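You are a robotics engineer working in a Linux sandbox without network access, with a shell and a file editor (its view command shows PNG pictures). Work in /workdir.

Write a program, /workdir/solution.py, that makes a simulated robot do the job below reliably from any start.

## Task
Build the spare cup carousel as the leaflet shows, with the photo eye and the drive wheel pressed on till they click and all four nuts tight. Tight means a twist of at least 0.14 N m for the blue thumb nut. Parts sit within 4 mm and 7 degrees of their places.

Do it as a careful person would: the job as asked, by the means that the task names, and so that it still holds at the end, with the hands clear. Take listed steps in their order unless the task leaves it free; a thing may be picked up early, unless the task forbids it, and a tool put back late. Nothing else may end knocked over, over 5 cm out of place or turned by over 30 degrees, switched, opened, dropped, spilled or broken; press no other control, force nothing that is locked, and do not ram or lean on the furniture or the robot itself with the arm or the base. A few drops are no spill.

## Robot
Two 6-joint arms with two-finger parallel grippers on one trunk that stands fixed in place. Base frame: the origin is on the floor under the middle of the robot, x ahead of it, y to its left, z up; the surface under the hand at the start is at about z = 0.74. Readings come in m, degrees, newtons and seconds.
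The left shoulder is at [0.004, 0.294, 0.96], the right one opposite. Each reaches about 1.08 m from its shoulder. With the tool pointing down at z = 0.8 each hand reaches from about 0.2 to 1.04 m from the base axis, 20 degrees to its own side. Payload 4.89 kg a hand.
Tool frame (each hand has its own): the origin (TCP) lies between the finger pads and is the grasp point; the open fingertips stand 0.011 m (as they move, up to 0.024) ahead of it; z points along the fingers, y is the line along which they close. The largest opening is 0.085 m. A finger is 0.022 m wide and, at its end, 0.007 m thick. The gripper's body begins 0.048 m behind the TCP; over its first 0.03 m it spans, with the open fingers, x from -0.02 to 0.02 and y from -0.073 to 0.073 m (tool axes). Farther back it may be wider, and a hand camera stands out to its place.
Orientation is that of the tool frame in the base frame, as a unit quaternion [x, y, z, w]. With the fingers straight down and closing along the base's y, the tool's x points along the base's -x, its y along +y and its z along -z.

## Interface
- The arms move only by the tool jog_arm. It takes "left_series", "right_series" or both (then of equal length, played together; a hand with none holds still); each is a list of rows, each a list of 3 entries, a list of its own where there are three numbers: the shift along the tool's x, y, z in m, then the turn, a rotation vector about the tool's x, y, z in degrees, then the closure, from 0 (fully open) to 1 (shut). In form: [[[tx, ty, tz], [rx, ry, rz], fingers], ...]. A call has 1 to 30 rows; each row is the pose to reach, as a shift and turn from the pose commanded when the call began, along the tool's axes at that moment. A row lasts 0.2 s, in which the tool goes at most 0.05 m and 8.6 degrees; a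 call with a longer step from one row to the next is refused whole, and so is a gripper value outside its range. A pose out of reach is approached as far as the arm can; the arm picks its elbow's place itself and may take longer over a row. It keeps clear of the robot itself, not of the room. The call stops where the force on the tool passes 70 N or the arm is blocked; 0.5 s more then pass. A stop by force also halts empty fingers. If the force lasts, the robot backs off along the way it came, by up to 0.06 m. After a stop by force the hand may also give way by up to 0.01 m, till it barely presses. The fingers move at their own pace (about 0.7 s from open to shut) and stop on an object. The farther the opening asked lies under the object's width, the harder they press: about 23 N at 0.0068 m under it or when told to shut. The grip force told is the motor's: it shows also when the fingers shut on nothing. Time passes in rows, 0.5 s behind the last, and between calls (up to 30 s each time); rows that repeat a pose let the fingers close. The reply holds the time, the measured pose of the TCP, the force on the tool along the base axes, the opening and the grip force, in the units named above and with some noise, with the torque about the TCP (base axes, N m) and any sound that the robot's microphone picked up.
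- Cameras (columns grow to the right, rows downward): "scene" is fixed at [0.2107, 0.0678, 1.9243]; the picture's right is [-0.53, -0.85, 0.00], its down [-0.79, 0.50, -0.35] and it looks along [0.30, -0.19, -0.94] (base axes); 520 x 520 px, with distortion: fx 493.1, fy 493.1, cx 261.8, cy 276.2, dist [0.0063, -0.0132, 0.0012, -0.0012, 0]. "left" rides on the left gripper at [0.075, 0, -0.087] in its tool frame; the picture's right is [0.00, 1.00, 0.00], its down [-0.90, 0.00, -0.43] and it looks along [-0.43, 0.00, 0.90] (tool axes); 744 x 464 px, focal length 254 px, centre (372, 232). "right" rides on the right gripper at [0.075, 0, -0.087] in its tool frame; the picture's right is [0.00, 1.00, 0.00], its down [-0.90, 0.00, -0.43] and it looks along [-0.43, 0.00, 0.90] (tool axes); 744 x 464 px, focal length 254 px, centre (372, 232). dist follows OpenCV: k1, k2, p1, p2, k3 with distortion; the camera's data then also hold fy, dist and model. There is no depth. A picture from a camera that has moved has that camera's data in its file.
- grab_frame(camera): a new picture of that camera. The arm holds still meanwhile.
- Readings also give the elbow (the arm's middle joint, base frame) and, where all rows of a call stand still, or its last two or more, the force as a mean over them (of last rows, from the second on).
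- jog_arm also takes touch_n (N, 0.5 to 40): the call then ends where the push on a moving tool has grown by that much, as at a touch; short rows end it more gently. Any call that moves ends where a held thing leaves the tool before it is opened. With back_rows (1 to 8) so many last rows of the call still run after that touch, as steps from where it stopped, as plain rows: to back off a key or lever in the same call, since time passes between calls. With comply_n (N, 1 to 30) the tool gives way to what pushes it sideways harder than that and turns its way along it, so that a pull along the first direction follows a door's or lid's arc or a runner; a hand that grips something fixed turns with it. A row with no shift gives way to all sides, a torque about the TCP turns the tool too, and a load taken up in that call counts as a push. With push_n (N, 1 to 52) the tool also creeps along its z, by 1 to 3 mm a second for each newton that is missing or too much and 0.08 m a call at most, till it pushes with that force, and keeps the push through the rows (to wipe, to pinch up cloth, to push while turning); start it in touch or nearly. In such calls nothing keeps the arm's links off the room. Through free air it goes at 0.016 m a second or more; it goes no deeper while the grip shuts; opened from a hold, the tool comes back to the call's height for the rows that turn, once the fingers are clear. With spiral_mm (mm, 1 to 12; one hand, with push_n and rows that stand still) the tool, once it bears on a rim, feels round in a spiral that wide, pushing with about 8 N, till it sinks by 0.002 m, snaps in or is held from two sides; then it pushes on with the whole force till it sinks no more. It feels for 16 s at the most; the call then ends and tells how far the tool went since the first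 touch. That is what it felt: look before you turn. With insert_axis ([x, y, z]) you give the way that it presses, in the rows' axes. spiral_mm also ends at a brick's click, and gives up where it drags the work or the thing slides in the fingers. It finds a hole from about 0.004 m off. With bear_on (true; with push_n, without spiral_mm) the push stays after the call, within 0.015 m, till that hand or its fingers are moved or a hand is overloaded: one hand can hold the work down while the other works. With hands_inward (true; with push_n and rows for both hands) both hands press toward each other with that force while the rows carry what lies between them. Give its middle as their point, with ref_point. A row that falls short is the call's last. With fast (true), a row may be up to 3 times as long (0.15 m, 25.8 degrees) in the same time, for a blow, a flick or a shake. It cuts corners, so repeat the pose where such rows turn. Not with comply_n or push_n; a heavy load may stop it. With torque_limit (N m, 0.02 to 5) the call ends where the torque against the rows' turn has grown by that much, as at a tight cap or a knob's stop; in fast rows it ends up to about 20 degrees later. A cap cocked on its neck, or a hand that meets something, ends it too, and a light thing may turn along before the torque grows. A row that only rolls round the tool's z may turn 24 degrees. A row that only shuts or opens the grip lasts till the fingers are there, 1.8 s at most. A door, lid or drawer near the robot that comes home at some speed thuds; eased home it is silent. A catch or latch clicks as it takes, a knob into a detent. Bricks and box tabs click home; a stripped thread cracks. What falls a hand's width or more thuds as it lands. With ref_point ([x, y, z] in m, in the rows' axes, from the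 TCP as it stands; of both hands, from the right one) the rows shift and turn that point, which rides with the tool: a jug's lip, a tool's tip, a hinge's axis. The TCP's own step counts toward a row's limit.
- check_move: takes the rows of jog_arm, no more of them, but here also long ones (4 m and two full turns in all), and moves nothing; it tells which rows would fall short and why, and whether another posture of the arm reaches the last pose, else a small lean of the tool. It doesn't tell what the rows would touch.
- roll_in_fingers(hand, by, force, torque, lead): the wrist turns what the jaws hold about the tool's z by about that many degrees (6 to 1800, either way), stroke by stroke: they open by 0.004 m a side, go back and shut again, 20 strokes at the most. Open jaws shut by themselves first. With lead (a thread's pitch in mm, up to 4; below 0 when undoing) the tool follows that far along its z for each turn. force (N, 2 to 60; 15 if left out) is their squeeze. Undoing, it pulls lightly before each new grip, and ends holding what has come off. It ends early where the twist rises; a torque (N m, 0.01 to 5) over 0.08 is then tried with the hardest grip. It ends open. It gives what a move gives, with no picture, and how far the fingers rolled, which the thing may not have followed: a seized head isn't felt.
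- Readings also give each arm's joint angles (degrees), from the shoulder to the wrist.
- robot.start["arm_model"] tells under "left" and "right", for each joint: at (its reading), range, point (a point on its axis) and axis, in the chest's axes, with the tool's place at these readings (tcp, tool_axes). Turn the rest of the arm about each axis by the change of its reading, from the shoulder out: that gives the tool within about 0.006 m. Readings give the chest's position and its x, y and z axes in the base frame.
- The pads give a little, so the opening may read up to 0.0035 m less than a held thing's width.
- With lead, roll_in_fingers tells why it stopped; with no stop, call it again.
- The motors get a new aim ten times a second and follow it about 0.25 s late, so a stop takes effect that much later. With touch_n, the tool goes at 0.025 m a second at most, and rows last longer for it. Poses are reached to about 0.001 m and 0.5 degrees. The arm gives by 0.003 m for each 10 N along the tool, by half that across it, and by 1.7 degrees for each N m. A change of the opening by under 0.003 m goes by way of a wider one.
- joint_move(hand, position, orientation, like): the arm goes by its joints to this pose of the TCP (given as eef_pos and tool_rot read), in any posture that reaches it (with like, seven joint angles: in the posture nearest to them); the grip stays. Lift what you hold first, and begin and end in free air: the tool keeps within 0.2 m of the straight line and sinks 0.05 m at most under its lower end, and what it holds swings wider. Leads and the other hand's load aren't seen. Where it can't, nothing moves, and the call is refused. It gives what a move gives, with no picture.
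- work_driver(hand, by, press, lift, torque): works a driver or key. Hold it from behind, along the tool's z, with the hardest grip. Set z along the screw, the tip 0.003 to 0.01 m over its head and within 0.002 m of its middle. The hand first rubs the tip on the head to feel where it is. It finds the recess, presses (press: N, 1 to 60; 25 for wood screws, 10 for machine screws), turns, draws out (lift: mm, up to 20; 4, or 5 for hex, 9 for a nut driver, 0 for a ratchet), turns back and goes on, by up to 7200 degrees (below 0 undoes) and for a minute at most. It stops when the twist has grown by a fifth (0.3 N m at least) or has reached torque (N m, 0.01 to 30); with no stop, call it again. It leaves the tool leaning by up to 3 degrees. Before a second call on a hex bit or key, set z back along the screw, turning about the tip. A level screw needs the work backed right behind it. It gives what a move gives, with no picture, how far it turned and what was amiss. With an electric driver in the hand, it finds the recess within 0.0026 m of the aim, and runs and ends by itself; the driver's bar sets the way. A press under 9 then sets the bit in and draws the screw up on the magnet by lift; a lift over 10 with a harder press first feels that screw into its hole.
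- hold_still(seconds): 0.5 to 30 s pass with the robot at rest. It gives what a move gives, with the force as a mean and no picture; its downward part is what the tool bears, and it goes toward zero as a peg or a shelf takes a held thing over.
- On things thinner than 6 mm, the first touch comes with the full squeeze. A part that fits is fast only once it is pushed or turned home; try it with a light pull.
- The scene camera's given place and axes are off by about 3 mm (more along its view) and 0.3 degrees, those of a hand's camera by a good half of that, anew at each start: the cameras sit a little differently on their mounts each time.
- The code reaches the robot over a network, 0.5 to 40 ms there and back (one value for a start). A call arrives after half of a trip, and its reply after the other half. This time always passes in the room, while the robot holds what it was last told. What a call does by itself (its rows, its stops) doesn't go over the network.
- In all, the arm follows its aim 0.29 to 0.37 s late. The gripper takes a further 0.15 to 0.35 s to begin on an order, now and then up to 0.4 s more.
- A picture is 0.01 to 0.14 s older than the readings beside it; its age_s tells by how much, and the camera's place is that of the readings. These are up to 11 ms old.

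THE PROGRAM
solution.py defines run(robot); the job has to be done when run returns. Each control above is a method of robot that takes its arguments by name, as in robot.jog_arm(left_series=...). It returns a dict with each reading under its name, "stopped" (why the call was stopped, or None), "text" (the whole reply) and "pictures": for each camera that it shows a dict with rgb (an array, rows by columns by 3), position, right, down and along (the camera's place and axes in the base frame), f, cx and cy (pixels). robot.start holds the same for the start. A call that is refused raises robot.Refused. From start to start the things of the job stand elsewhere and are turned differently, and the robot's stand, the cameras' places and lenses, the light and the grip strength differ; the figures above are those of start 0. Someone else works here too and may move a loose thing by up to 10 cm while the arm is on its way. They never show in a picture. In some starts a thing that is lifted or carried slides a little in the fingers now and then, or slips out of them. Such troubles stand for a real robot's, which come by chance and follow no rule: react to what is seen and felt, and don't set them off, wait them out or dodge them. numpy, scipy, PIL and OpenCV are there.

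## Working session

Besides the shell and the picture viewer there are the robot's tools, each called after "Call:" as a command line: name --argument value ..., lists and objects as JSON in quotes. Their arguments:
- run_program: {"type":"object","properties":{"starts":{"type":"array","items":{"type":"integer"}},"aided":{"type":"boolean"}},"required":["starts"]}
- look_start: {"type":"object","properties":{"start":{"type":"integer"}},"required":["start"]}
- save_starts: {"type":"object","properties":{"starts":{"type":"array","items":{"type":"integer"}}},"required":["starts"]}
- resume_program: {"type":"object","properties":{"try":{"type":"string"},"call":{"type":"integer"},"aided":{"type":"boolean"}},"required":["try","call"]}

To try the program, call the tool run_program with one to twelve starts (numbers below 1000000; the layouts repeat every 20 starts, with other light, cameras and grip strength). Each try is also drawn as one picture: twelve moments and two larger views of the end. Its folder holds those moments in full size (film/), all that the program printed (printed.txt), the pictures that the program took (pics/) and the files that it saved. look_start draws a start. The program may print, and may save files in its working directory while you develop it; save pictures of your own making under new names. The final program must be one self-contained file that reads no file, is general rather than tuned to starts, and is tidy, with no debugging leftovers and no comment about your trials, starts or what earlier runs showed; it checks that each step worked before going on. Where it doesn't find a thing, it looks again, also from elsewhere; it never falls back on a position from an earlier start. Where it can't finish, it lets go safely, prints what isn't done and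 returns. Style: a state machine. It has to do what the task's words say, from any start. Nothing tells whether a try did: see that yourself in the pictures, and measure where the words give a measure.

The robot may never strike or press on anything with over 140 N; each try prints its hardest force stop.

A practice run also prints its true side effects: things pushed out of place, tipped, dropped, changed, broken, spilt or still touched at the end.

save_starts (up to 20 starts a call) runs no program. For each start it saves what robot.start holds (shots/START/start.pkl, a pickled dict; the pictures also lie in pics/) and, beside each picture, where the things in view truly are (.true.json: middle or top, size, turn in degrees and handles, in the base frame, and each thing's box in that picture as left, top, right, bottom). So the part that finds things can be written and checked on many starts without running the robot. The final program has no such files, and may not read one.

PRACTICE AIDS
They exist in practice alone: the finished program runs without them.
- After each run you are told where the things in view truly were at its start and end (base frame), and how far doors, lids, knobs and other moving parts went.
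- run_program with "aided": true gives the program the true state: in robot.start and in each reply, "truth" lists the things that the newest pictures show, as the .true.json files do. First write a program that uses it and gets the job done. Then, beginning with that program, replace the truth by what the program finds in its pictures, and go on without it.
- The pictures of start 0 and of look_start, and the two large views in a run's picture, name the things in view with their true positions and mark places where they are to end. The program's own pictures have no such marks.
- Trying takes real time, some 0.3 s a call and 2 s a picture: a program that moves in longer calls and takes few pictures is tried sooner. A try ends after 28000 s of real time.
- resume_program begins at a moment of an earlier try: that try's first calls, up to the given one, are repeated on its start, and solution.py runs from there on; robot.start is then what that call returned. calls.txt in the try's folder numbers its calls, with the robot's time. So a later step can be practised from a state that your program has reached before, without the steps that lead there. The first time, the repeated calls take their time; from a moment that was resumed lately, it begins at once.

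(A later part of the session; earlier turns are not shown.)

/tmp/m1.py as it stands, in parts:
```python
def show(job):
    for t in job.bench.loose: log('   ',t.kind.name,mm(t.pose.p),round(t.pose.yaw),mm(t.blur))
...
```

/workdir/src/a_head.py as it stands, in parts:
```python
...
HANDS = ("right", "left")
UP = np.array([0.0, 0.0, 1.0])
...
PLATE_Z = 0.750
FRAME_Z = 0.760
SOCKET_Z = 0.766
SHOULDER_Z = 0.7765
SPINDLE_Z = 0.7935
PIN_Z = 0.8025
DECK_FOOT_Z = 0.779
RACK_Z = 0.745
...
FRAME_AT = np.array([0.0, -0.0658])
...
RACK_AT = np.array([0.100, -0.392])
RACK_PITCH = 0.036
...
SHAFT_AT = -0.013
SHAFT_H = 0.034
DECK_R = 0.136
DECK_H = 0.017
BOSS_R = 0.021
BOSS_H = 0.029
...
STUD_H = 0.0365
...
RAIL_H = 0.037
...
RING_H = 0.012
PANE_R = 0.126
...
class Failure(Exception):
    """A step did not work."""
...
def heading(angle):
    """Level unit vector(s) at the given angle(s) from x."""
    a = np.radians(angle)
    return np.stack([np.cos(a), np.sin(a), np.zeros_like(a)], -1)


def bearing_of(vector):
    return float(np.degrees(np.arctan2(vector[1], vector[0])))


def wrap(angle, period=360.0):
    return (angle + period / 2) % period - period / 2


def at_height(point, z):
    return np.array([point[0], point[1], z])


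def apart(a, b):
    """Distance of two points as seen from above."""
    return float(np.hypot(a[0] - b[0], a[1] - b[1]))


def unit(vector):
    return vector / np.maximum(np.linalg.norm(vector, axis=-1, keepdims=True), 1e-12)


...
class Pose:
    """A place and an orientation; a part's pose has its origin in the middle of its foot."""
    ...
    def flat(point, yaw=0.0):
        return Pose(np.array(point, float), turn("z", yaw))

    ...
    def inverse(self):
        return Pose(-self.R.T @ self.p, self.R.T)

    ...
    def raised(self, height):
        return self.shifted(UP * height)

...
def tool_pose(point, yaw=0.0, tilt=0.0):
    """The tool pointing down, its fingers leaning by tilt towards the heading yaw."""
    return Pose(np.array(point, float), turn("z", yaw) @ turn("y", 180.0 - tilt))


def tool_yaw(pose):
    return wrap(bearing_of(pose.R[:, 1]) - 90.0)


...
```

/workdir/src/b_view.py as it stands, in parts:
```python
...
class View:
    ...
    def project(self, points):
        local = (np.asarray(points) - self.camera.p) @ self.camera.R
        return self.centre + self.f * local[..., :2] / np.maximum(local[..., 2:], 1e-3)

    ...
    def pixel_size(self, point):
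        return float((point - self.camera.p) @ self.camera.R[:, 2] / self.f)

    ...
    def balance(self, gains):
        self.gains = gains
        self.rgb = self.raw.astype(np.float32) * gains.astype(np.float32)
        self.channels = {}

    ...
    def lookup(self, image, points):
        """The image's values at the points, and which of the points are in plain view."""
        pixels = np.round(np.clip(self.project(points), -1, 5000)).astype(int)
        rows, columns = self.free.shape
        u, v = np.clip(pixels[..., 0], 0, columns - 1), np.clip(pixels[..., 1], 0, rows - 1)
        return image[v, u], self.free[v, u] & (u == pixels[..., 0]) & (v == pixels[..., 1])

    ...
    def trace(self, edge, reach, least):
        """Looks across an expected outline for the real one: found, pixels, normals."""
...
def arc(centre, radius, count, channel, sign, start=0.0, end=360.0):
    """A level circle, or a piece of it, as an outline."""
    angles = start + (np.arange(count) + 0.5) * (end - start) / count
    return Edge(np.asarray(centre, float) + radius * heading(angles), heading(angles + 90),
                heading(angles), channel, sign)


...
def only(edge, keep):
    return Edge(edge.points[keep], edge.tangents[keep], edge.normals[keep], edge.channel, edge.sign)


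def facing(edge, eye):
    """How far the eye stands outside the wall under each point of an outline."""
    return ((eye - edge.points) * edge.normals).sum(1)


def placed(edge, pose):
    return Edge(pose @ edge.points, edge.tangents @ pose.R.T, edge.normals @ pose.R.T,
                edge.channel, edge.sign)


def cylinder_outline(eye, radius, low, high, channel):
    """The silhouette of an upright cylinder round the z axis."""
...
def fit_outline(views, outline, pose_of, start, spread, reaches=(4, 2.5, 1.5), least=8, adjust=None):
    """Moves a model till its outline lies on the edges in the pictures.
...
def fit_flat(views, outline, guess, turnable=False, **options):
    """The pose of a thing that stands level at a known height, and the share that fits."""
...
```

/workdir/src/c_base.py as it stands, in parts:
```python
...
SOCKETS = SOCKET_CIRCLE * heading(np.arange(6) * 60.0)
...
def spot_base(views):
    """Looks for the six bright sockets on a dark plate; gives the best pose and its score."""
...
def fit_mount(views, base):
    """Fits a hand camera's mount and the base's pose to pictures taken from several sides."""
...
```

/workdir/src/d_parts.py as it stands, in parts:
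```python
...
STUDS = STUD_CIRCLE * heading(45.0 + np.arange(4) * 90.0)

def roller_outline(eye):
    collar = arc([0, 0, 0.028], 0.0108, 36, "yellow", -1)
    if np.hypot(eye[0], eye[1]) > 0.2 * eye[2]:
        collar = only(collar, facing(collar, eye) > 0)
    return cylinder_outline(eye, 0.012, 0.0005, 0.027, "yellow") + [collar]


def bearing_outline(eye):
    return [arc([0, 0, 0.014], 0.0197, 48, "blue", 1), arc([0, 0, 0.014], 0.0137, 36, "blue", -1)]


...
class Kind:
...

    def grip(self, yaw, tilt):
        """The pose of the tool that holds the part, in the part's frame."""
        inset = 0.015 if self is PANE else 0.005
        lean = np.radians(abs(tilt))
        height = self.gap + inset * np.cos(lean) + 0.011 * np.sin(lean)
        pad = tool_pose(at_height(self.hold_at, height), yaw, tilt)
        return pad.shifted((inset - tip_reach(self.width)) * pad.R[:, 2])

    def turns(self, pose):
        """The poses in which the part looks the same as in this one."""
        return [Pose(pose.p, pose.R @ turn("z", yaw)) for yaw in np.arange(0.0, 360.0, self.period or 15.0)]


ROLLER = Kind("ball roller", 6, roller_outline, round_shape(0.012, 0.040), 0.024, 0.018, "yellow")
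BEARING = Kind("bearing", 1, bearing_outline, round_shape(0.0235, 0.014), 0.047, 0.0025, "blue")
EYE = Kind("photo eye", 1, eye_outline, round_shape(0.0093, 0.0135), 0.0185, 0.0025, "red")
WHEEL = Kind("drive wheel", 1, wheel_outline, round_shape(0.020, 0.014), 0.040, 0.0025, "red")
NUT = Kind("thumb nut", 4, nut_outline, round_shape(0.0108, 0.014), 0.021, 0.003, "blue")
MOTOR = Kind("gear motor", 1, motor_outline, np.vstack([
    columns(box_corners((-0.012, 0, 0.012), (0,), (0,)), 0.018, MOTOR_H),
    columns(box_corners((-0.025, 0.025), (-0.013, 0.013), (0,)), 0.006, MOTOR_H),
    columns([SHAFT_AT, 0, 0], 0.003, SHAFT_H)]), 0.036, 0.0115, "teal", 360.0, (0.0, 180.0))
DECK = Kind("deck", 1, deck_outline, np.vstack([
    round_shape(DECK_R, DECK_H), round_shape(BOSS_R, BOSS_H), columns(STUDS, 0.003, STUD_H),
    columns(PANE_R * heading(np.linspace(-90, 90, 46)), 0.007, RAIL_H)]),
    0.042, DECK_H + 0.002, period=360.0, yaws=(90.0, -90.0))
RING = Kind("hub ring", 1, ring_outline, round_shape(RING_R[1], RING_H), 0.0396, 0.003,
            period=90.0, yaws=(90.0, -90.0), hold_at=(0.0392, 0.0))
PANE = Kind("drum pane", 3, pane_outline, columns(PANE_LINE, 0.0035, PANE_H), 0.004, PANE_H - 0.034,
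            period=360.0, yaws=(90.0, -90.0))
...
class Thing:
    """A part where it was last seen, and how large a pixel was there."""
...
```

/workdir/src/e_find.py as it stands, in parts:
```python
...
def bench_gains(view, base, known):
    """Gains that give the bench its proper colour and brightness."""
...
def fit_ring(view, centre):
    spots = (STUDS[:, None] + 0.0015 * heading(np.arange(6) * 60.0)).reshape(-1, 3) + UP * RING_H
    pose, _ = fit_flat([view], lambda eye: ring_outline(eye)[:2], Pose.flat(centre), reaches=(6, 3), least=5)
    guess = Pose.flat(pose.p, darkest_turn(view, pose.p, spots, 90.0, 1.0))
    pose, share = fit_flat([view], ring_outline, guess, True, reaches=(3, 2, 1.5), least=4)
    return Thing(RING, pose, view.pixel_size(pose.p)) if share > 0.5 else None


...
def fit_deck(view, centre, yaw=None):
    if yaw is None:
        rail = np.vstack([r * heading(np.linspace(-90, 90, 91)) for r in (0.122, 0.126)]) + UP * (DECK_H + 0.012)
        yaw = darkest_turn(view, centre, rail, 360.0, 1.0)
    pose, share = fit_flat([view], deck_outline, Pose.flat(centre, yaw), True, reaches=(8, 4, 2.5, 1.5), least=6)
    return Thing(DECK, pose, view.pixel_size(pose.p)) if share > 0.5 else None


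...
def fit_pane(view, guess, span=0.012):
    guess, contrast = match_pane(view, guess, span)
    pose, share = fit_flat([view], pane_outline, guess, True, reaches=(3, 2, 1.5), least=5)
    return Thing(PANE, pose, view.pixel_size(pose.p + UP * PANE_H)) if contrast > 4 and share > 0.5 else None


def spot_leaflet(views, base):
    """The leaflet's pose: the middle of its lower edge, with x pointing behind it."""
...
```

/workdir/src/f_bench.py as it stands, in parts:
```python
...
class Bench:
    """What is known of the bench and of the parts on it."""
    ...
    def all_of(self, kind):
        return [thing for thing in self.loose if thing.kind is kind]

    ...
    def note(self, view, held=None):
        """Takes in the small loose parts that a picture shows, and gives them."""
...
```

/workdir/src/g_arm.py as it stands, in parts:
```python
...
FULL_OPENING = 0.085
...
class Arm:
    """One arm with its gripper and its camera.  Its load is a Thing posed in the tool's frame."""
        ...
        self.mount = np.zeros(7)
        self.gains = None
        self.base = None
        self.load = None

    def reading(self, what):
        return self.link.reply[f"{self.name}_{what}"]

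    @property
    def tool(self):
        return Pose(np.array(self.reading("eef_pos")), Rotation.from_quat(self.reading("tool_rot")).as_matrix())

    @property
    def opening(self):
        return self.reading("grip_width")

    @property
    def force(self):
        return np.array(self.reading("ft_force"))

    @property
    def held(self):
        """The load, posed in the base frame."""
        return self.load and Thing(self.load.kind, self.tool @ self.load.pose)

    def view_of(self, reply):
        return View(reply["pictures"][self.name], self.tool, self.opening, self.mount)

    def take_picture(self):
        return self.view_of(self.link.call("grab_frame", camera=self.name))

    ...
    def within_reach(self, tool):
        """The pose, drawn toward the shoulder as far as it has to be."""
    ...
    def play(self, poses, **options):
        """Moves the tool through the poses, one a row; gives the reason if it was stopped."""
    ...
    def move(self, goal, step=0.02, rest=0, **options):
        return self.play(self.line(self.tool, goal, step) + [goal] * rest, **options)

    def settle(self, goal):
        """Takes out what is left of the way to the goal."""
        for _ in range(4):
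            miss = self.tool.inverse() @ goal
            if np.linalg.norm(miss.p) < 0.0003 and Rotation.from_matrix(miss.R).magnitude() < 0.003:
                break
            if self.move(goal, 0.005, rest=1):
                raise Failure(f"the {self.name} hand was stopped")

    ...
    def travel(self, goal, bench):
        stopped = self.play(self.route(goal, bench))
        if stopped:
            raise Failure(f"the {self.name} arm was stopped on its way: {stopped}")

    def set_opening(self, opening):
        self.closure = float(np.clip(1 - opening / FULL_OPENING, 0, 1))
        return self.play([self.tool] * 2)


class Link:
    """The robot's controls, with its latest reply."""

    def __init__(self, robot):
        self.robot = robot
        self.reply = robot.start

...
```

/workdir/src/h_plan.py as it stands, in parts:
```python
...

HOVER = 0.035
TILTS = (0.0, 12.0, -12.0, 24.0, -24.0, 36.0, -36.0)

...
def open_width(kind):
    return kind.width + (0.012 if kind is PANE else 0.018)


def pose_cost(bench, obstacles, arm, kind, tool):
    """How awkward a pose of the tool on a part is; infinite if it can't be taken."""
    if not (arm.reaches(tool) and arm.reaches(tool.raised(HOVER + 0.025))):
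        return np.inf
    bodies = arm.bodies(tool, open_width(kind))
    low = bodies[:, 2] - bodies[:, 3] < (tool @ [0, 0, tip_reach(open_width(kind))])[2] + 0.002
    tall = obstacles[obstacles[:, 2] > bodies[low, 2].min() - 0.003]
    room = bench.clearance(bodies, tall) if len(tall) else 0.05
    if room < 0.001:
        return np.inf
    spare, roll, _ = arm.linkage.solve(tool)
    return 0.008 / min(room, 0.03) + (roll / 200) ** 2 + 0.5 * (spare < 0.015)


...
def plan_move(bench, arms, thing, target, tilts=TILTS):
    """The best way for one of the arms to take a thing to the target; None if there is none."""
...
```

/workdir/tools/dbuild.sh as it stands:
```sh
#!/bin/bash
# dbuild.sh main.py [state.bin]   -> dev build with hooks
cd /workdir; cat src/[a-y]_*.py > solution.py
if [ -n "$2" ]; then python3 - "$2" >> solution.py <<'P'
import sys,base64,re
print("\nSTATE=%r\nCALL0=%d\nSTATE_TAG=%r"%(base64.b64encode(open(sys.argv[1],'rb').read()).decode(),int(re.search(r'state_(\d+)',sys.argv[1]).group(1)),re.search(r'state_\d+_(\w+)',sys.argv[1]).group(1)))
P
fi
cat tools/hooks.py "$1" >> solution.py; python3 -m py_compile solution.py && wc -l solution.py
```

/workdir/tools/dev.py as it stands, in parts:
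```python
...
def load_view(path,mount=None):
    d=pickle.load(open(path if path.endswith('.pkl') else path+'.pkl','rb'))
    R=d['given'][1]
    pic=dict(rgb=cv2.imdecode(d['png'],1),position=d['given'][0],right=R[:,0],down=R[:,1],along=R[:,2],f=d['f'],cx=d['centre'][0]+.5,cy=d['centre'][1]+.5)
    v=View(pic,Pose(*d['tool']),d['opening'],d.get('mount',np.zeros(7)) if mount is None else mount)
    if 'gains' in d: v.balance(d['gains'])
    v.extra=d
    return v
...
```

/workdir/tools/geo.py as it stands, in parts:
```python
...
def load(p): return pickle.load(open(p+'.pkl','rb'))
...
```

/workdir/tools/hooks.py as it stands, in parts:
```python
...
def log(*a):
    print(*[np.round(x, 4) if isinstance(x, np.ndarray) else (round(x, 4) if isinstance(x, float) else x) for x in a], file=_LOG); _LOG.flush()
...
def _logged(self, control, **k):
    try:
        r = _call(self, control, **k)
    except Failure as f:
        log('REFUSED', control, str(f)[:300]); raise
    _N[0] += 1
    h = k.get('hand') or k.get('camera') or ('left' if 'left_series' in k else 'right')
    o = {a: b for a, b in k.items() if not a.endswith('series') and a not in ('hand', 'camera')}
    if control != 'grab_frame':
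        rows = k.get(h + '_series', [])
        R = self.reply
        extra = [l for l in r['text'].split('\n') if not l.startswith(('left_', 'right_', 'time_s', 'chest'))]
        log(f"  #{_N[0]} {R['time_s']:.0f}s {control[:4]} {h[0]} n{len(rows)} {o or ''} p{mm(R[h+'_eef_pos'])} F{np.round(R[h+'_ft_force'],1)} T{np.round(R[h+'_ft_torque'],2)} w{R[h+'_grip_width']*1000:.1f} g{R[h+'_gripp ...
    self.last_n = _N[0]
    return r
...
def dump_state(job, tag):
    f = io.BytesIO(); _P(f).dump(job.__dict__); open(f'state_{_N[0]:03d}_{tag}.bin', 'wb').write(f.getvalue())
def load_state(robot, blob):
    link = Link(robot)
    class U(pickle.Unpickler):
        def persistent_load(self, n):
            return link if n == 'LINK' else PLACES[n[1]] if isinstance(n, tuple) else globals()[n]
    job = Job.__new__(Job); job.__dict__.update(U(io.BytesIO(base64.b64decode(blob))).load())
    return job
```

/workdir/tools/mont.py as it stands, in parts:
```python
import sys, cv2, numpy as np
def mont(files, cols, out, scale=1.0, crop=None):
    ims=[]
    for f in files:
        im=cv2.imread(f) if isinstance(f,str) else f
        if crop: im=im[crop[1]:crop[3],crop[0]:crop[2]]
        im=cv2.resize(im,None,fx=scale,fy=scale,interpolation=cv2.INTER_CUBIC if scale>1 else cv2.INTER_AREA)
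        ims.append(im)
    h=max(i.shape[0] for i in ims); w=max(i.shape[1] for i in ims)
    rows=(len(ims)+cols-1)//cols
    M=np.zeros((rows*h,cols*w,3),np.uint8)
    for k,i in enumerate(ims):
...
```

```bash
cd /workdir; ls -la --time-style=full-iso runs/008_start7 | awk '{print $7,$9}' | sort | sed -n '1,4p;$p'; cat > tools/show.py <<'E'
exec(open('/workdir/tools/dev.py').read())
def draw(v,items,centre=None,half=70,scale=5):
    """items: list of (outline,pose)"""
    c=v.project(centre if centre is not None else items[0][1].p) if (items or centre is not None) else np.array([372,232])
    x0,y0=int(c[0]-half),int(c[1]-half)
    M=np.array([[scale,0,-x0*scale+(scale-1)/2],[0,scale,-y0*scale+(scale-1)/2]],float)
    im=cv2.warpAffine(np.ascontiguousarray(v.raw[...,::-1]),M,(int(2*half*scale),int(2*half*scale)),flags=cv2.INTER_CUBIC)
    for k,(ol,pose) in enumerate(items):
        for e in ol(pose.inverse()@v.camera.p):
            if len(e.points)==0: continue
            P=pose@e.points; vis=v.lookup(v.free,P)[1]
            for p,ok in zip(v.project(P),vis):
                q=M@[p[0],p[1],1]; cv2.circle(im,(int(round(q[0])),int(round(q[1]))),1,[(255,0,255),(255,255,0),(0,255,0)][k%3] if ok else (90,90,90),-1)
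    return im
KN={k.name:k for k in (ROLLER,BEARING,EYE,WHEEL,NUT,MOTOR,DECK,RING,PANE)}
def held_of(v):
    n,p,R=v.extra['held']; return Thing(KN[n],v.tool@Pose(p,R))
def base_of(v): return Pose(*v.extra['base'])
def mm(x): return np.round(np.asarray(x,float)*1000,1)
E
python3 - <<'E'
exec(open('/workdir/tools/show.py').read())
R='runs/008_start7/'
V={n:load_view(R+'v%03d'%n) for n in (23,33,35,40,44,70)}
p=Pose.flat([0.4467,-0.3929,0.74]); b=base_of(V[44])
ims=[draw(V[n],[(roller_outline,p)],p.p+UP*.02,60,4) for n in (23,33,35)]
h=held_of(V[40]).pose; ims.append(draw(V[40],[(roller_outline,h),(base_outline,b)],h.p+UP*.02,60,4))
for n,k in((44,0),(70,1)):
    q=b@Pose.flat(SOCKETS[k]+UP*.752); ims.append(draw(V[n],[(roller_outline,q),(base_outline,b)],q.p+UP*.02,60,4))
mont(ims,3,'view/a.png')
E
```

```text
 
00:00:00.000000000 calls.txt
00:00:00.000000000 film.png
18:59:27.282953600 ..
19:02:13.310960603 .
```

View /workdir/view/a.png

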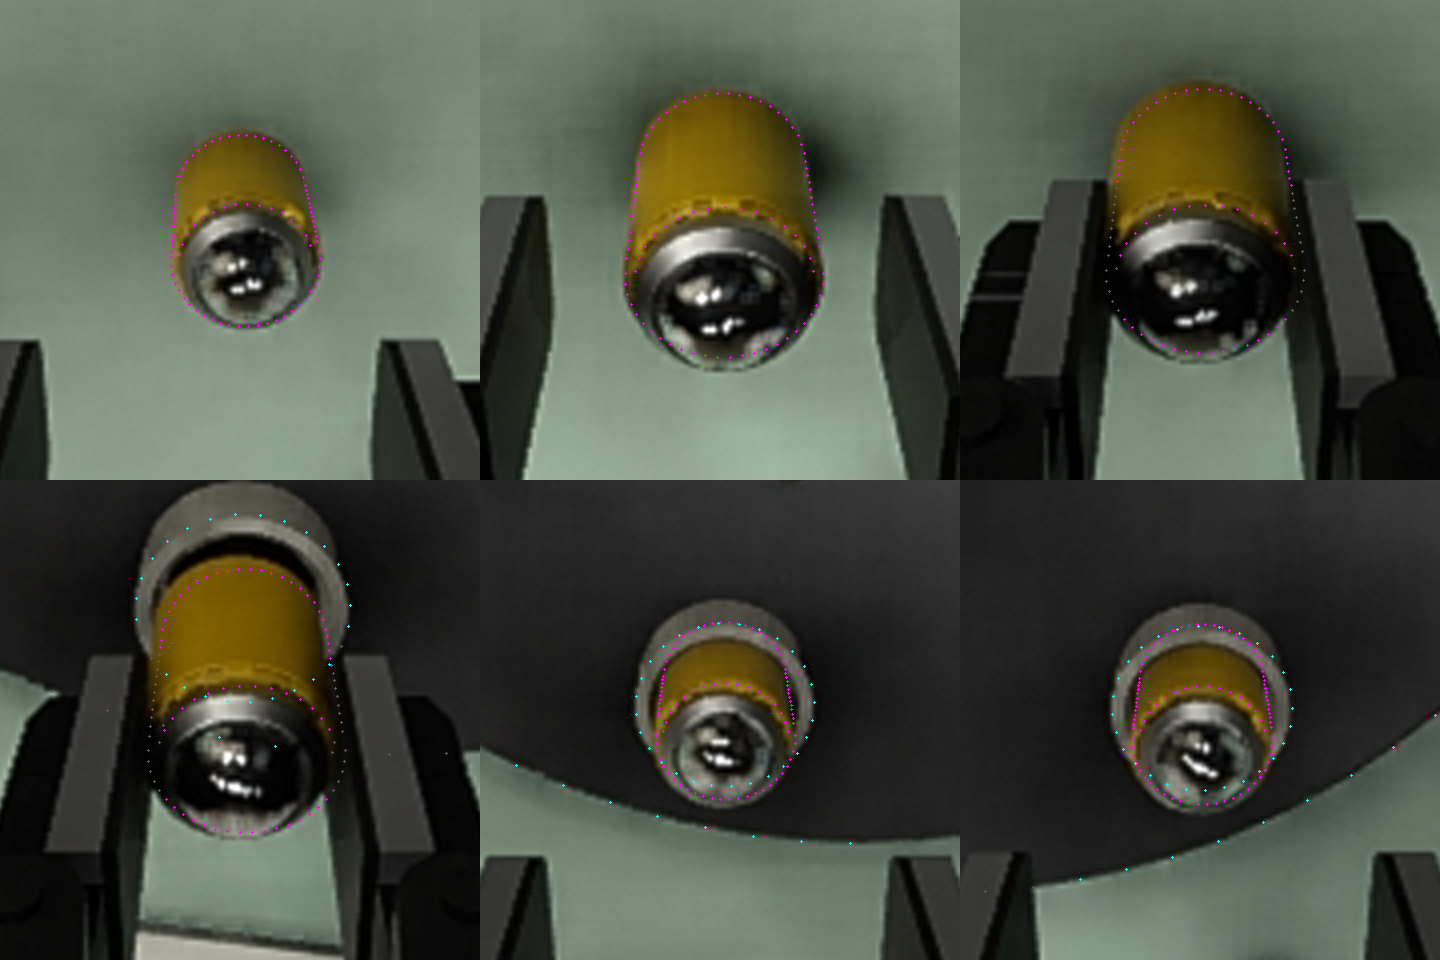

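```bash
cd /workdir; cat > /tmp/t6.py <<'E'
exec(open('/workdir/tools/show.py').read())
R='runs/008_start7/'
def ol_for(r,z0,rc,zc):
    def ol(eye):
        foot=arc([0,0,z0],r,48,'yellow',1); foot=only(foot,facing(foot,eye)>0)
        c=arc([0,0,zc],rc,36,'yellow',-1); c=only(c,facing(c,eye)>0)
        return [foot,c]+cylinder_outline(eye,r,0.002,0.027,'yellow')[2:]
    return ol
for ns,p in (((23,33),[0.4467,-0.3929,0.74]),((47,57),[0.4908,-0.5366,0.74])):
    V=[load_view(R+'v%03d'%n) for n in ns]
    def feet(eye): 
        o=ol_for(0.012,0.0005,0.0108,0.030)(eye); return [o[0]]+o[2:]
    for v in V:
        q,sh=fit_flat([v],feet,Pose.flat(p)); print(mm(q.p),round(sh,2))
        for e in ol_for(0.012,0.0005,0.0108,0.030)(q.inverse()@v.camera.p):
            E=placed(e,q); f,vis,px,nm=v.trace(E,4,5); d=((px-v.project(E.points))*nm).sum(1)*v.pixel_size(q.p)*1000
            print('    ',d[f].round(1))
b=None
for n,k in((44,0),(70,1)):
    v=load_view(R+'v%03d'%n); q=base_of(v)@Pose.flat(SOCKETS[k]+UP*.752)
    for e in ol_for(0.012,0.0005,0.0108,0.030)(q.inverse()@v.camera.p)[1:]:
        E=placed(e,q); f,vis,px,nm=v.trace(E,4,5); d=((px-v.project(E.points))*nm).sum(1)*v.pixel_size(q.p)*1000
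        print('  s ',d[f].round(1))
E
python3 /tmp/t6.py
```

```text
[ 446.3 -392.8  740. ] 0.91
     [-0.3 -0.2 -0.2 -0.2 -0.3 -0.1 -0.   0.1  0.1  0.1  0.1  0.2  0.1  0.1
  0.   0.1  0.   0.  -0.1 -0.1 -0. ]
     [-0.2 -0.1 -0.5  0.1  0.1  0.4  0.2  0.5  0.1  0.3  0.3  0.3  0.1  0.1
 -0.2 -0.5]
     [-0.1 -0.  -2.8 -2.4 -1.7 -1.4 -1.  -0.7 -0.1  0.2  0.3]
     [-0.1 -0.2 -0.2 -0.3 -0.3 -0.2 -0.1 -0.2 -0.1 -0.   0.1  0.1]
[ 446.4 -393.   740. ] 0.87
     [ 0.  -0.  -0.1 -0.3 -0.1 -0.2 -0.  -0.1 -0.   0.  -0.   0.   0.1  0.1
  0.1  0.1  0.1  0.1  0.1  0.  -0.  -0.1]
     [ 0.1  0.  -0.7 -0.7  0.1  0.2  0.5  0.2  0.7  0.   0.3  0.3  0.   0.6
 -0.4 -0.5 -0.4]
     [ 0.1  0.1  0.   0.1  0.1 -0.  -0.3 -2.5 -1.8 -1.9 -1.  -0.4]
     [ 0.1 -0.  -0.1  0.   0.  -0.  -0.1 -0.2 -0.7 -0.7 -0.6 -0.2]
[ 490.4 -536.3  740. ] 0.93
     [-0.1 -0.2 -0.3 -0.1 -0.1 -0.1 -0.  -0.1  0.   0.   0.1  0.1  0.1  0.1
  0.1  0.1  0.1  0.  -0.  -0.  -0.1 -0. ]
     [-0.3 -0.4 -0.   0.2  0.3  0.2  0.2  0.3  0.3  0.2  0.1  0.  -0.  -0.1
 -0.4 -0.4]
     [ 0.1  0.  -0.  -2.7 -1.7 -1.1 -0.6 -0.3 -0.2 -0.   0.1]
     [-0.1 -0.2 -0.2 -0.1 -0.1 -0.1 -0.2 -0.2 -0.2 -0.2 -0.1  0.1]
[ 490.4 -536.6  740. ] 0.93
     [ 0.1 -0.1 -0.2 -0.  -0.  -0.1 -0.  -0.1 -0.   0.   0.   0.1  0.1  0.1
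  0.   0.1  0.1  0.   0.   0.1  0.   0. ]
     [ 0.2 -0.6  0.6  0.3  0.6  0.7  0.6  0.6  0.6  0.5  0.3  0.2  0.4 -0.2
 -0.  -0.5]
     [ 0.1  0.   0.  -0.2 -0.1  0.1 -0.1 -1.9 -0.4 -0.4 -0.3]
     [-0.   0.  -0.  -0.1 -0.1 -0.1 -0.2 -0.3 -0.5 -0.6 -0.4 -0.2]
  s  [-1.2 -1.1 -1.2 -1.  -0.6 -0.9 -0.5 -0.8 -0.6 -0.4 -0.3 -0.2  0.4  0.
  0.2  0.1 -0.2]
  s  [-1.2 -1.  -2.9 -2.4 -1.8 -1.4 -1.1 -0.8 -0.5 -0.4]
  s  [0.  0.2 0.3 0.3 0.4 0.3 0.4 0.4 0.4 0.5 0.6 0.7]
  s  [-1.2 -1.4 -1.1 -0.8 -1.1 -1.  -1.1 -1.  -0.9 -0.8 -0.5 -0.6 -0.6 -0.3
 -0.2 -0.2]
  s  [-0.8 -0.7 -0.7 -0.8 -1.  -1.  -0.9 -0.9 -0.8 -0.7 -0.6]
  s  [-0.2 -0.1  0.   0.1  0.  -0.1 -0.2 -0.1  0.   0.3  0.4  0.4]
```

```bash
cd /workdir; python3 - <<'E'
s=open('src/d_parts.py').read()
a=s.index('def roller_outline'); b=s.index('def bearing_outline')
s=s[:a]+'''def roller_outline(eye):
    collar = arc([0, 0, 0.0286], 0.0104, 36, "yellow", -1)
    foot, shoulder, *sides = cylinder_outline(eye, 0.012, 0.0005, 0.027, "yellow")
    if np.hypot(eye[0], eye[1]) < 0.2 * eye[2]:
        return [foot, shoulder, collar]
    return [foot, only(collar, facing(collar, eye) > 0)] + sides


'''+s[b:]
open('src/d_parts.py','w').write(s)
s=open('src/g_arm.py').read()
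s=s.replace('''        for _ in range(4):
            miss = self.tool.inverse() @ goal
            if np.linalg.norm(miss.p) < 0.0003 and Rotation.from_matrix(miss.R).magnitude() < 0.003:''','''        for _ in range(2):
            miss = self.tool.inverse() @ goal
            if np.linalg.norm(miss.p) < 0.001 and Rotation.from_matrix(miss.R).magnitude() < 0.005:''')
s=s.replace('''    def set_opening(self, opening):
        self.closure = float(np.clip(1 - opening / FULL_OPENING, 0, 1))
        return self.play([self.tool] * 2)
''','''    def set_opening(self, opening):
        self.closure = float(np.clip(1 - opening / FULL_OPENING, 0, 1))
        return self.play([self.tool] * 2)

    def push_down(self, force, spiral=None):
        """Presses straight down with the force, if asked feeling for a hole within spiral mm."""
        options = {"push_n": force}
        if spiral:
            options.update(spiral_mm=spiral, insert_axis=(-UP @ self.tool.R).tolist())
        return self.play([self.tool] * (3 if spiral else 10), **options)
''')
open('src/g_arm.py','w').write(s)
s=open('src/e_find.py').read()
s+='''

def refit(view, thing):
    """A large part near where it was last seen, or None."""
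    if thing.kind is PANE:
        return fit_pane(view, thing.pose)
    if thing.kind is DECK:
        return fit_deck(view, thing.pose.p, thing.pose.yaw)
    return fit_ring(view, thing.pose.p)


def fit_held(view, load, spread):
    """A held part's pose in the tool's frame, free by spread (shifts, then turns), and the share that fits."""
    def in_hand(values):
        return Pose(values[:3], Rotation.from_rotvec(values[3:], degrees=True).as_matrix()) @ load.pose

    fit = fit_outline([view], load.kind.outline, lambda values: view.tool @ in_hand(values), np.zeros(6), spread,
                      reaches=(6, 3, 1.5), least=5)
    return in_hand(fit.values), fit.share
'''
open('src/e_find.py','w').write(s)
E
cat > src/j_job.py <<'E'


# ---------------------------------------------------------------- the job

@dataclass(eq=False)
class Place:
    """Where a part belongs, on the base or on the deck.

    entry is how far above that it first meets its mate, and push the force that takes it home.
    The fingers can follow it down to short above its seat.
    """
    kind: Kind
    pose: Pose
    entry: float
    push: float
    on_deck: bool = False
    short: float = 0.0


MOTOR_SEAT = Pose.flat([*FRAME_AT, PLATE_Z], -90.0)
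PLACES = (
    [Place(ROLLER, Pose.flat(socket + UP * ROLLER_FOOT_Z), SOCKET_Z - ROLLER_FOOT_Z, 10) for socket in SOCKETS]
    + [Place(BEARING, Pose.flat(UP * SHOULDER_Z), PIN_Z - SHOULDER_Z, 12),
       Place(EYE, Pose.flat(UP * SPINDLE_Z), PIN_Z - SPINDLE_Z, 25),
       Place(MOTOR, MOTOR_SEAT, FRAME_Z - PLATE_Z, 12),
       Place(WHEEL, Pose.flat(MOTOR_SEAT @ [SHAFT_AT, 0, WHEEL_FOOT_H]), SHAFT_H - WHEEL_FOOT_H, 25),
       Place(DECK, Pose.flat(UP * DECK_FOOT_Z), SPINDLE_Z + EYE.height - DECK_FOOT_Z, 15),
       Place(RING, Pose.flat(UP * DECK_H), STUD_H - DECK_H, 10, True, BOSS_H - DECK_H - RING.gap)]
    + [Place(NUT, Pose.flat(stud + UP * (DECK_H + RING_H)), STUD_H - DECK_H - RING_H, 8, True) for stud in STUDS]
    + [Place(PANE, Pose.flat(PANE_R * heading(angle) + UP * DECK_H, angle), RAIL_H - DECK_H, 10, True)
       for angle in (60.0, 0.0, -60.0)])

# Poses to look over the bench from: hand, offset from the spindle, height, yaw and tilt.
SURVEY = (("right", (0.0, -0.40), 1.0, 0.0, -12.0), ("right", (0.20, -0.42), 1.0, 0.0, -8.0),
          ("left", (0.0, 0.33), 1.0, 0.0, -12.0))


class Job:
    def __init__(self, robot):
        self.link = Link(robot)
        self.arms = [Arm(self.link, name) for name in HANDS]
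        self.arm = self.arms[0]
        self.bench = None
        self.todo = list(PLACES)
        self.thing = None
        self.move = None

    @property
    def place(self):
        return self.todo[0]

    def look(self):
        arm = self.arm
        view = arm.take_picture()
        view.balance(bench_gains(view, self.bench.base, arm.gains))
        arm.gains = view.gains
        return view, self.bench.note(view, arm.held)

    def use(self, arm):
        for other in self.arms:
            if other is not arm and np.linalg.norm(other.tool.p - other.park.p) > 0.02:
                other.travel(other.park, self.bench)
        self.arm = arm

    def deck(self):
        return next(thing for thing in self.bench.fitted if thing.kind is DECK)

    def seat(self):
        """The pose in which the next part is to end, as the working arm measures it."""
        return (self.deck().pose if self.place.on_deck else self.arm.base) @ self.place.pose

    def find_base(self):
        views = [arm.view_of(self.link.reply) for arm in self.arms]
        base, score = spot_base(views)
        base, share = fit_flat(views, base_outline, base, True, least=15)
        self.bench = Bench(base)
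        for arm, view in zip(self.arms, views):
            arm.gains = bench_gains(view, base, bench_gains(view, base, None))
            view.balance(arm.gains)
        self.bench.leaflet = spot_leaflet(views, base)[0]
        for view in views:
            self.bench.note(view)
        for k in (-1, 0, 1):
            self.bench.loose.append(Thing(PANE, base @ Pose.flat([RACK_AT[0], RACK_AT[1] + k * RACK_PITCH - 0.008, RACK_Z], -90.0), 1.0))

    def calibrate(self, arm):
        self.use(arm)
        base, views = self.bench.base, []
        for yaw, z in ((-100.0, 0.90), (0.0, 0.96), (100.0, 0.90)):
            outward = unit(at_height(base.p - arm.linkage.root, 0.0))
            arm.travel(arm.within_reach(tool_pose(at_height(base.p - 0.02 * outward, z), bearing_of(outward) + yaw)), self.bench)
            views.append(arm.take_picture())
        arm.mount, arm.base, share = fit_mount(views, base)
        for view in views:
            view.balance(bench_gains(view, base, arm.gains))
            self.bench.note(view)
        return share

    def plan(self, thing):
        arms = sorted(self.arms, key=lambda arm: arm is not self.arm)
        return plan_move(self.bench, arms, thing, self.seat().raised(self.place.short + 0.003 * (self.place.short > 0)),
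                         TILTS[:1] if thing.kind is NUT else TILTS)

    def choose(self):
        options = [(self.plan(thing), thing) for thing in self.bench.all_of(self.place.kind)]
        self.move, self.thing = min((option for option in options if option[0]), key=lambda option: option[0].cost)
        return self.approach

    def approach(self):
        thing, kind = self.thing, self.thing.kind
        for _ in range(4):
            self.use(self.move.arm)
            self.arm.set_opening(open_width(kind))
            hover = (self.move.source @ self.move.grip).raised(kind.hover)
            self.arm.travel(self.arm.within_reach(hover), self.bench)
            view, seen = self.look()
            if not kind.colour:
                sighting = refit(view, thing)
                if sighting:
                    thing.pose, seen = sighting.pose, [thing]
            if thing not in seen:
                raise Failure(f"the {kind.name} isn't where it was")
            self.move = self.plan(thing)
            again = (self.move.source @ self.move.grip).raised(kind.hover)
            if self.move.arm is self.arm and apart(again.p, hover.p) < 0.008 and abs(wrap(tool_yaw(again) - tool_yaw(hover))) < 20:
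                return self.grasp
        raise Failure(f"the {kind.name} keeps moving")

    def grasp(self):
        arm, thing, kind = self.arm, self.thing, self.thing.kind
        goal = self.move.source @ self.move.grip
        over = goal.raised(kind.height - kind.gap + 0.006)
        arm.move(over, 0.01)
        arm.settle(over)
        if arm.move(goal, 0.005, touch_n=5):
            raise Failure(f"the fingers met something at the {kind.name}")
        arm.settle(goal)
        before = arm.tool
        arm.set_opening(0.0)
        if abs(arm.opening - kind.width) > 0.004:
            raise Failure(f"the fingers didn't close on the {kind.name}")
        self.bench.loose.remove(thing)
        pose = before.inverse() @ self.move.source
        pose.p[1] = self.move.grip.inverse().p[1]
        arm.load = Thing(kind, pose)
        return self.carry

    def carry(self):
        arm, place = self.arm, self.place
        seat = min(place.kind.turns(self.seat()), key=lambda pose: abs(wrap(pose.yaw - self.move.target.yaw)))
        over = (seat @ arm.load.pose.inverse()).raised(place.entry + 0.008)
        arm.travel(over, self.bench)
        view, _ = self.look()
        pose, share = fit_held(view, arm.load, [0.003, 0.002, 0.00003, 0.02, 0.02, 1.0 if place.kind.period else 0.02])
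        log('held', mm(pose.p - arm.load.pose.p), share)
        if share > 0.5:
            arm.load.pose = pose
        self.target = seat
        return self.insert

    def insert(self):
        arm, place, seat = self.arm, self.place, self.target
        goal = seat @ arm.load.pose.inverse()
        arm.settle(goal.raised(place.entry + 0.003))
        arm.move(goal.raised(place.short - 0.002), 0.003, touch_n=4)
        log('touch', mm(arm.held.pose.p - seat.p))
        if arm.held.pose.p[2] - seat.p[2] > place.short + 0.002:
            arm.push_down(place.push, 3)
            log('pushed', mm(arm.held.pose.p - seat.p))
        return self.release

    def release(self):
        arm, kind = self.arm, self.place.kind
        arm.set_opening(open_width(kind))
        arm.load = None
        self.bench.fitted.append(Thing(kind, self.seat()))
        arm.move(arm.tool.raised(kind.hover), 0.01)
        self.look()
        self.todo.pop(0)
        return self.choose
E
python3 - <<'E'
s=open('/workdir/src/a_head.py').read()
s=s.replace("SOCKET_Z = 0.766\n","ROLLER_FOOT_Z = 0.752\nSOCKET_Z = 0.766\n").replace("SHAFT_H = 0.034\n","SHAFT_H = 0.034\nWHEEL_FOOT_H = 0.022\n")
open('/workdir/src/a_head.py','w').write(s)
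s=open('/workdir/src/d_parts.py').read()
s=s.replace('''    def grip(self, yaw, tilt):''','''    @property
    def hover(self):
        """How far above its grip the hand looks at the part."""
        return self.height - self.gap + (0.02 if self.colour or self is PANE else 0.045)

    def grip(self, yaw, tilt):''')
open('/workdir/src/d_parts.py','w').write(s)
s=open('/workdir/src/h_plan.py').read()
s=s.replace("HOVER = 0.035\n","").replace("tool.raised(HOVER + 0.025)","tool.raised(kind.hover)")
open('/workdir/src/h_plan.py','w').write(s)
s=open('/workdir/tools/hooks.py').read()
s=s.replace("if not l.startswith(('left_', 'right_', 'time_s', 'chest'))]","if not l.startswith(('left_', 'right_', 'time_s', 'chest')) and 'joints allow a turn' not in l]")
s=s.replace("' | '.join(extra)[:400])","' | '.join(extra).replace('the force on the tool changed by as much as was asked; the commanded pose now lies on the row\\'s line, as far along as the tool got','TOUCH')[:500])")
open('/workdir/tools/hooks.py','w').write(s)
E
cat > /tmp/m2.py <<'E'
import traceback
def run(robot):
    job=load_state(robot,STATE); B=job.bench
    job.todo=list(PLACES)[2:]; 
    state=job.choose
    try:
        while job.todo and job.place.kind is not DECK:
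            if state==job.choose: dump_state(job,'choose'); log('=====',job.place.kind.name)
            log('--',state.__name__); state=state()
        dump_state(job,'choose')
    except Exception: log(traceback.format_exc()); print('crash')
E
ls runs/008_start7/*.bin; tools/dbuild.sh /tmp/m2.py runs/008_start7/state_070_r1.bin
```

```text
runs/008_start7/state_020_cal.bin
runs/008_start7/state_044_r0.bin
runs/008_start7/state_070_r1.bin
1407 solution.py
```

Call:
resume_program --try "008_start7" --call 70

```text
start 7: the program ran to its end; ended at 248 s after 75 calls; force stops 0; side effects: none; picture: runs/009_start7/film.png
truly, at the start (base frame, m): yellow ball roller middle [0.438, -0.123, 0.76], turned -127.0 degrees; yellow ball roller middle [0.591, -0.468, 0.76], turned -122.0 degrees; yellow ball roller middle [0.442, -0.258, 0.76], turned 102.0 degrees; yellow ball roller middle [0.445, -0.392, 0.76], turned 169.0 degrees; yellow ball roller middle [0.8, -0.418, 0.76], turned 19.0 degrees; yellow ball roller middle [0.489, -0.535, 0.76], turned -68.0 degrees; ball bearing middle [0.532, -0.356, 0.747], turned 101.0 degrees; green gear motor middle [0.514, -0.272, 0.757], turned -83.0 degrees; carousel deck middle [0.621, 0.351, 0.758], turned -80.0 degrees; hub ring middle [0.697, -0.256, 0.746], turned 78.0 degrees; curved drum pane middle [0.695, -0.382, 0.825], turned 0.0 degrees; curved drum pane middle [0.695, -0.418, 0.825], turned 0.0 degrees; curved drum pane middle [0.695, -0.454, 0.825], turned 0.0 degrees; red photo eye middle [0.427, -0.065, 0.747], turned -5.0 degrees; orange drive wheel middle [0.474, -0.187, 0.747], turned 59.0 degrees; blue thumb nut middle [0.531, -0.202, 0.747], turned -98.0 degrees
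truly, at the end (base frame, m): yellow ball roller middle [0.48, -0.026, 0.772], turned -112.0 degrees; yellow ball roller middle [0.537, -0.126, 0.772], turned -92.0 degrees; yellow ball roller middle [0.537, 0.074, 0.772], turned 132.0 degrees; yellow ball roller middle [0.71, -0.026, 0.772], turned -162.0 degrees; yellow ball roller middle [0.653, -0.125, 0.772], turned -175.0 degrees; yellow ball roller middle [0.652, 0.074, 0.772], turned -4.0 degrees; ball bearing middle [0.54, -0.355, 0.747], turned 113.0 degrees; green gear motor middle [0.514, -0.272, 0.757], turned -83.0 degrees; carousel deck middle [0.621, 0.351, 0.758], turned -80.0 degrees; hub ring middle [0.697, -0.256, 0.746], turned 78.0 degrees; curved drum pane middle [0.695, -0.382, 0.825], turned 0.0 degrees; curved drum pane middle [0.695, -0.418, 0.825], turned 0.0 degrees; curved drum pane middle [0.695, -0.454, 0.825], turned 0.0 degrees; red photo eye middle [0.427, -0.065, 0.747], turned -5.0 degrees; orange drive wheel middle [0.474, -0.187, 0.747], turned 59.0 degrees; blue thumb nut middle [0.531, -0.202, 0.747], turned -98.0 degrees
crash
```

```bash
cd /workdir; cat runs/009_start7/log.txt | cut -c1-330 | tail -75; head -3 runs/009_start7/calls.txt;  tail -2 runs/009_start7/calls.txt
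```

```text
  #103 PIC right
-- grasp
  #104 174s jog_ r n2  p[ 587.9 -467.8  812.1] F[ 0.1 -0.5  0.5] T[ 0.01 -0.01 -0.03] w42.5 g0 
  #105 176s jog_ r n6 {'touch_n': 5} p[ 588.4 -468.2  783.9] F[-0.3  0.  -0.1] T[ 0.04 -0.01  0.  ] w42.5 g0 
  #106 177s jog_ r n2  p[ 588.2 -468.3  784. ] F[ 0.3 -0.6 -0.4] T[0.01 0.   0.03] w42.5 g0 
  #107 179s jog_ r n2  p[ 588.2 -468.4  784.1] F[-0.5 -0.9  1.3] T[-0.04 -0.01  0.04] w24.1 g44 
-- carry
  #108 183s jog_ r n20  p[ 533.8 -126.3  815.2] F[ 0.2  0.5 -0.5] T[-0.02  0.    0.01] w24.1 g44 
  #109 PIC right
held [ 0.6 -0.9 -0. ] 0.9167
-- insert
  #110 184s jog_ r n2  p[ 534.7 -126.6  814.3] F[ 0.1 -0.4 -0.4] T[0.   0.02 0.01] w24.1 g43 
  #111 185s jog_ r n2  p[ 534.1 -127.6  813. ] F[ 0.1 -0.5  0. ] T[-0.03  0.    0.  ] w24.1 g44 
  #112 188s jog_ r n7 {'touch_n': 4} p[ 534.8 -126.4  796.3] F[-0.3 -0.5  0.6] T[ 0.   -0.03 -0.04] w24.1 g44 stopped in row 7 (right hand): TOUCH
touch [ 0.6 -0.1  0.2]
-- release
  #113 189s jog_ r n2  p[ 534.7 -126.4  796.3] F[-0.6  0.2  0. ] T[-0.03  0.   -0.01] w42.5 g0 
  #114 191s jog_ r n5  p[ 533.8 -127.   838.4] F[0.3 0.9 0.9] T[0.03 0.02 0.  ] w42.5 g0 
  #115 PIC right
===== ball roller
-- choose
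-- approach
  #116 192s jog_ r n2  p[ 533.9 -127.   838.3] F[-0.9 -0.2  0.4] T[ 0.05  0.   -0.01] w42.5 g0 
  #117 199s jog_ r n30  p[ 781.6 -394.1  958. ] F[ 0.2 -1.   0.2] T[-0.03  0.02  0.  ] w42.5 g0 
  #118 201s jog_ r n10  p[ 803.8 -418.9  826.1] F[-0.4  0.7  0.5] T[-0.02  0.    0.  ] w42.5 g0 
  #119 PIC right
-- grasp
  #120 202s jog_ r n2  p[ 802.7 -417.1  811.9] F[ 0.7 -0.3 -0.3] T[-0.03 -0.03  0.02] w42.5 g0 
  #121 204s jog_ r n2  p[ 803.  -418.3  811.7] F[-0.9 -0.4  0. ] T[-0.03  0.01  0.04] w42.5 g0 
  #122 204s jog_ r n2  p[ 803.2 -417.3  811.5] F[ 0.  -0.2  0.5] T[-0.01 -0.01  0.03] w42.5 g0 
  #123 206s jog_ r n6 {'touch_n': 5} p[ 803.3 -417.4  783.4] F[ 0.1 -0.2  0.4] T[ 0.   -0.01  0.  ] w42.5 g0 
  #124 207s jog_ r n2  p[ 802.9 -418.3  783.6] F[ 0.5 -0.1 -0.8] T[ 0.   -0.02  0.03] w42.5 g0 
  #125 208s jog_ r n2  p[ 802.2 -416.7  784.3] F[0.2 0.1 0.1] T[0.02 0.02 0.01] w42.5 g0 
  #126 210s jog_ r n2  p[ 802.2 -416.7  784.4] F[ 0.1  1.1 -0.4] T[ 0.   -0.02  0.  ] w23.6 g44 
-- carry
  #127 216s jog_ r n30  p[ 681.5 -187.6  968.4] F[-0.2  0.1 -1.5] T[0.04 0.   0.02] w23.6 g43 
  #128 220s jog_ r n14  p[ 650.2 -126.5  817.8] F[ 0.   0.6 -0.4] T[-0.03  0.01  0.  ] w23.6 g44 
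  #129 PIC right
held [ 0.6 -1.  -0. ] 0.9792
-- insert
  #130 221s jog_ r n2  p[ 649.3 -126.1  813.3] F[-1.3  0.3  0.2] T[ 0.03  0.02 -0.03] w23.6 g44 
  #131 222s jog_ r n2  p[ 649.4 -126.1  813.1] F[ 0.1  0.1 -0.8] T[-0.03  0.    0.  ] w23.6 g44 
  #132 223s jog_ r n7 {'touch_n': 4} p[ 649.3 -125.5  807.9] F[-0.3  0.5  0.1] T[ 0.   -0.03 -0.01] w23.6 g44 stopped in row 5 (right hand): TOUCH
touch [-0.2  0.5 11.5]
  #133 230s jog_ r n3 {'push_n': 10, 'spiral_mm': 3, 'insert_axis': [0.21253231200582745, 0.00016387070601295295, 0.9771540254739013]} p[ 651.5 -125.3  796.3] F[-0.5 -0.1  1.9] T[-0.02  0.02  0.01] w23.6 g43 the right tool went since the first touch: [0.0019, 0.0004, 0.0002] | stopped in row 3 (right hand): it sank and bears aga
pushed [ 1.5  0.2 -0.2]
-- release
  #134 231s jog_ r n2  p[ 651.5 -125.4  796.3] F[ 0.4  0.4 -0.5] T[ 0.02 -0.03  0.03] w42.5 g0 
  #135 233s jog_ r n5  p[ 651.8 -125.2  837.9] F[ 0.1 -0.5  1.6] T[0.02 0.02 0.02] w42.5 g0 
  #136 PIC right
===== bearing
-- choose
-- approach
  #137 234s jog_ r n2  p[ 651.8 -125.1  837.9] F[ 0.3 -0.7 -0.8] T[-0.02  0.01  0.03] w65.0 g0 
  #138 238s jog_ r n17  p[ 532.4 -357.   795.9] F[-0.5  0.9  0.7] T[ 0.02 -0.04  0.  ] w65.0 g0 
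  #139 PIC right
-- grasp
  #140 240s jog_ r n2  p[ 532.9 -357.2  780.8] F[ 0.5  0.3 -0.2] T[-0.02 -0.03  0.04] w65.0 g0 
  #141 240s jog_ r n2  p[ 532.6 -357.   782.1] F[ 0.2 -0.2  0.1] T[-0.04  0.    0.01] w65.0 g0 
  #142 242s jog_ r n4 {'touch_n': 5} p[ 533.4 -356.2  764.1] F[-0.4 -0.3 -0.8] T[ 0.02  0.   -0.01] w65.0 g0 
  #143 243s jog_ r n2  p[ 532.7 -357.2  764.1] F[-0.6  0.3 -0.5] T[-0.02  0.   -0.03] w65.0 g0 
  #144 245s jog_ r n2  p[ 532.2 -357.   764.2] F[-0.5  0.3  0.1] T[-0.02 -0.02  0.03] w46.7 g43 
-- carry
  #145 248s jog_ r n21  p[ 545.5 -285.6  849.4] F[0.7 0.4 0.7] T[0.   0.01 0.  ] w0.0 g35 stopped in row 11 (right hand): the held thing left the tool; the commanded pose is now the measured one
Traceback (most recent call last):
  File "solution.py", line 1405, in run
    log('--',state.__name__); state=state()
                                    ~~~~~^^
  File "solution.py", line 1312, in carry
    arm.travel(over, self.bench)
    ~~~~~~~~~~^^^^^^^^^^^^^^^^^^
  File "solution.py", line 1081, in travel
    raise Failure(f"the {self.name} arm was stopped on its way: {stopped}")
<run_path>.Failure: the right arm was stopped on its way: stopped in row 11 (right hand): the held thing left the tool; the commanded pose is now the measured one

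1 3.3 s jog_arm
2 7.1 s jog_arm
3 7.2 s grab_frame
144 245.0 s jog_arm
145 247.6 s jog_arm
```

```bash
cd /workdir; grep -E "^(held|touch|pushed)|spiral" runs/009_start7/log.txt | cut -c1-40,150-620; ls runs/009_start7/*.bin runs/009_start7/film
```

```text
held [ 0.8 -0.8 -0. ] 0.9318
touch [0.2 0.8 0. ]
held [ 0.1 -1.2 -0. ] 0.9318
touch [ 0.5  0.6 -0. ]
held [ 0.6 -0.9 -0. ] 0.9167
touch [ 0.6 -0.1  0.2]
held [ 0.6 -1.  -0. ] 0.9792
touch [-0.2  0.5 11.5]
  #133 230s jog_ r n3 {'push_n': 10, 'sp3  796.3] F[-0.5 -0.1  1.9] T[-0.02  0.02  0.01] w23.6 g43 the right tool went since the first touch: [0.0019, 0.0004, 0.0002] | stopped in row 3 (right hand): it sank and bears again, or is held from two sides; the commanded pose is now the measured one
pushed [ 1.5  0.2 -0.2]
runs/009_start7/state_070_choose.bin
runs/009_start7/state_086_choose.bin
runs/009_start7/state_100_choose.bin
runs/009_start7/state_115_choose.bin
runs/009_start7/state_136_choose.bin

runs/009_start7/film:
00_0s.png
01_23s.png
02_43s.png
03_53s.png
04_73s.png
05_94s.png
06_113s.png
07_136s.png
08_162s.png
09_183s.png
10_221s.png
11_248s.png
```

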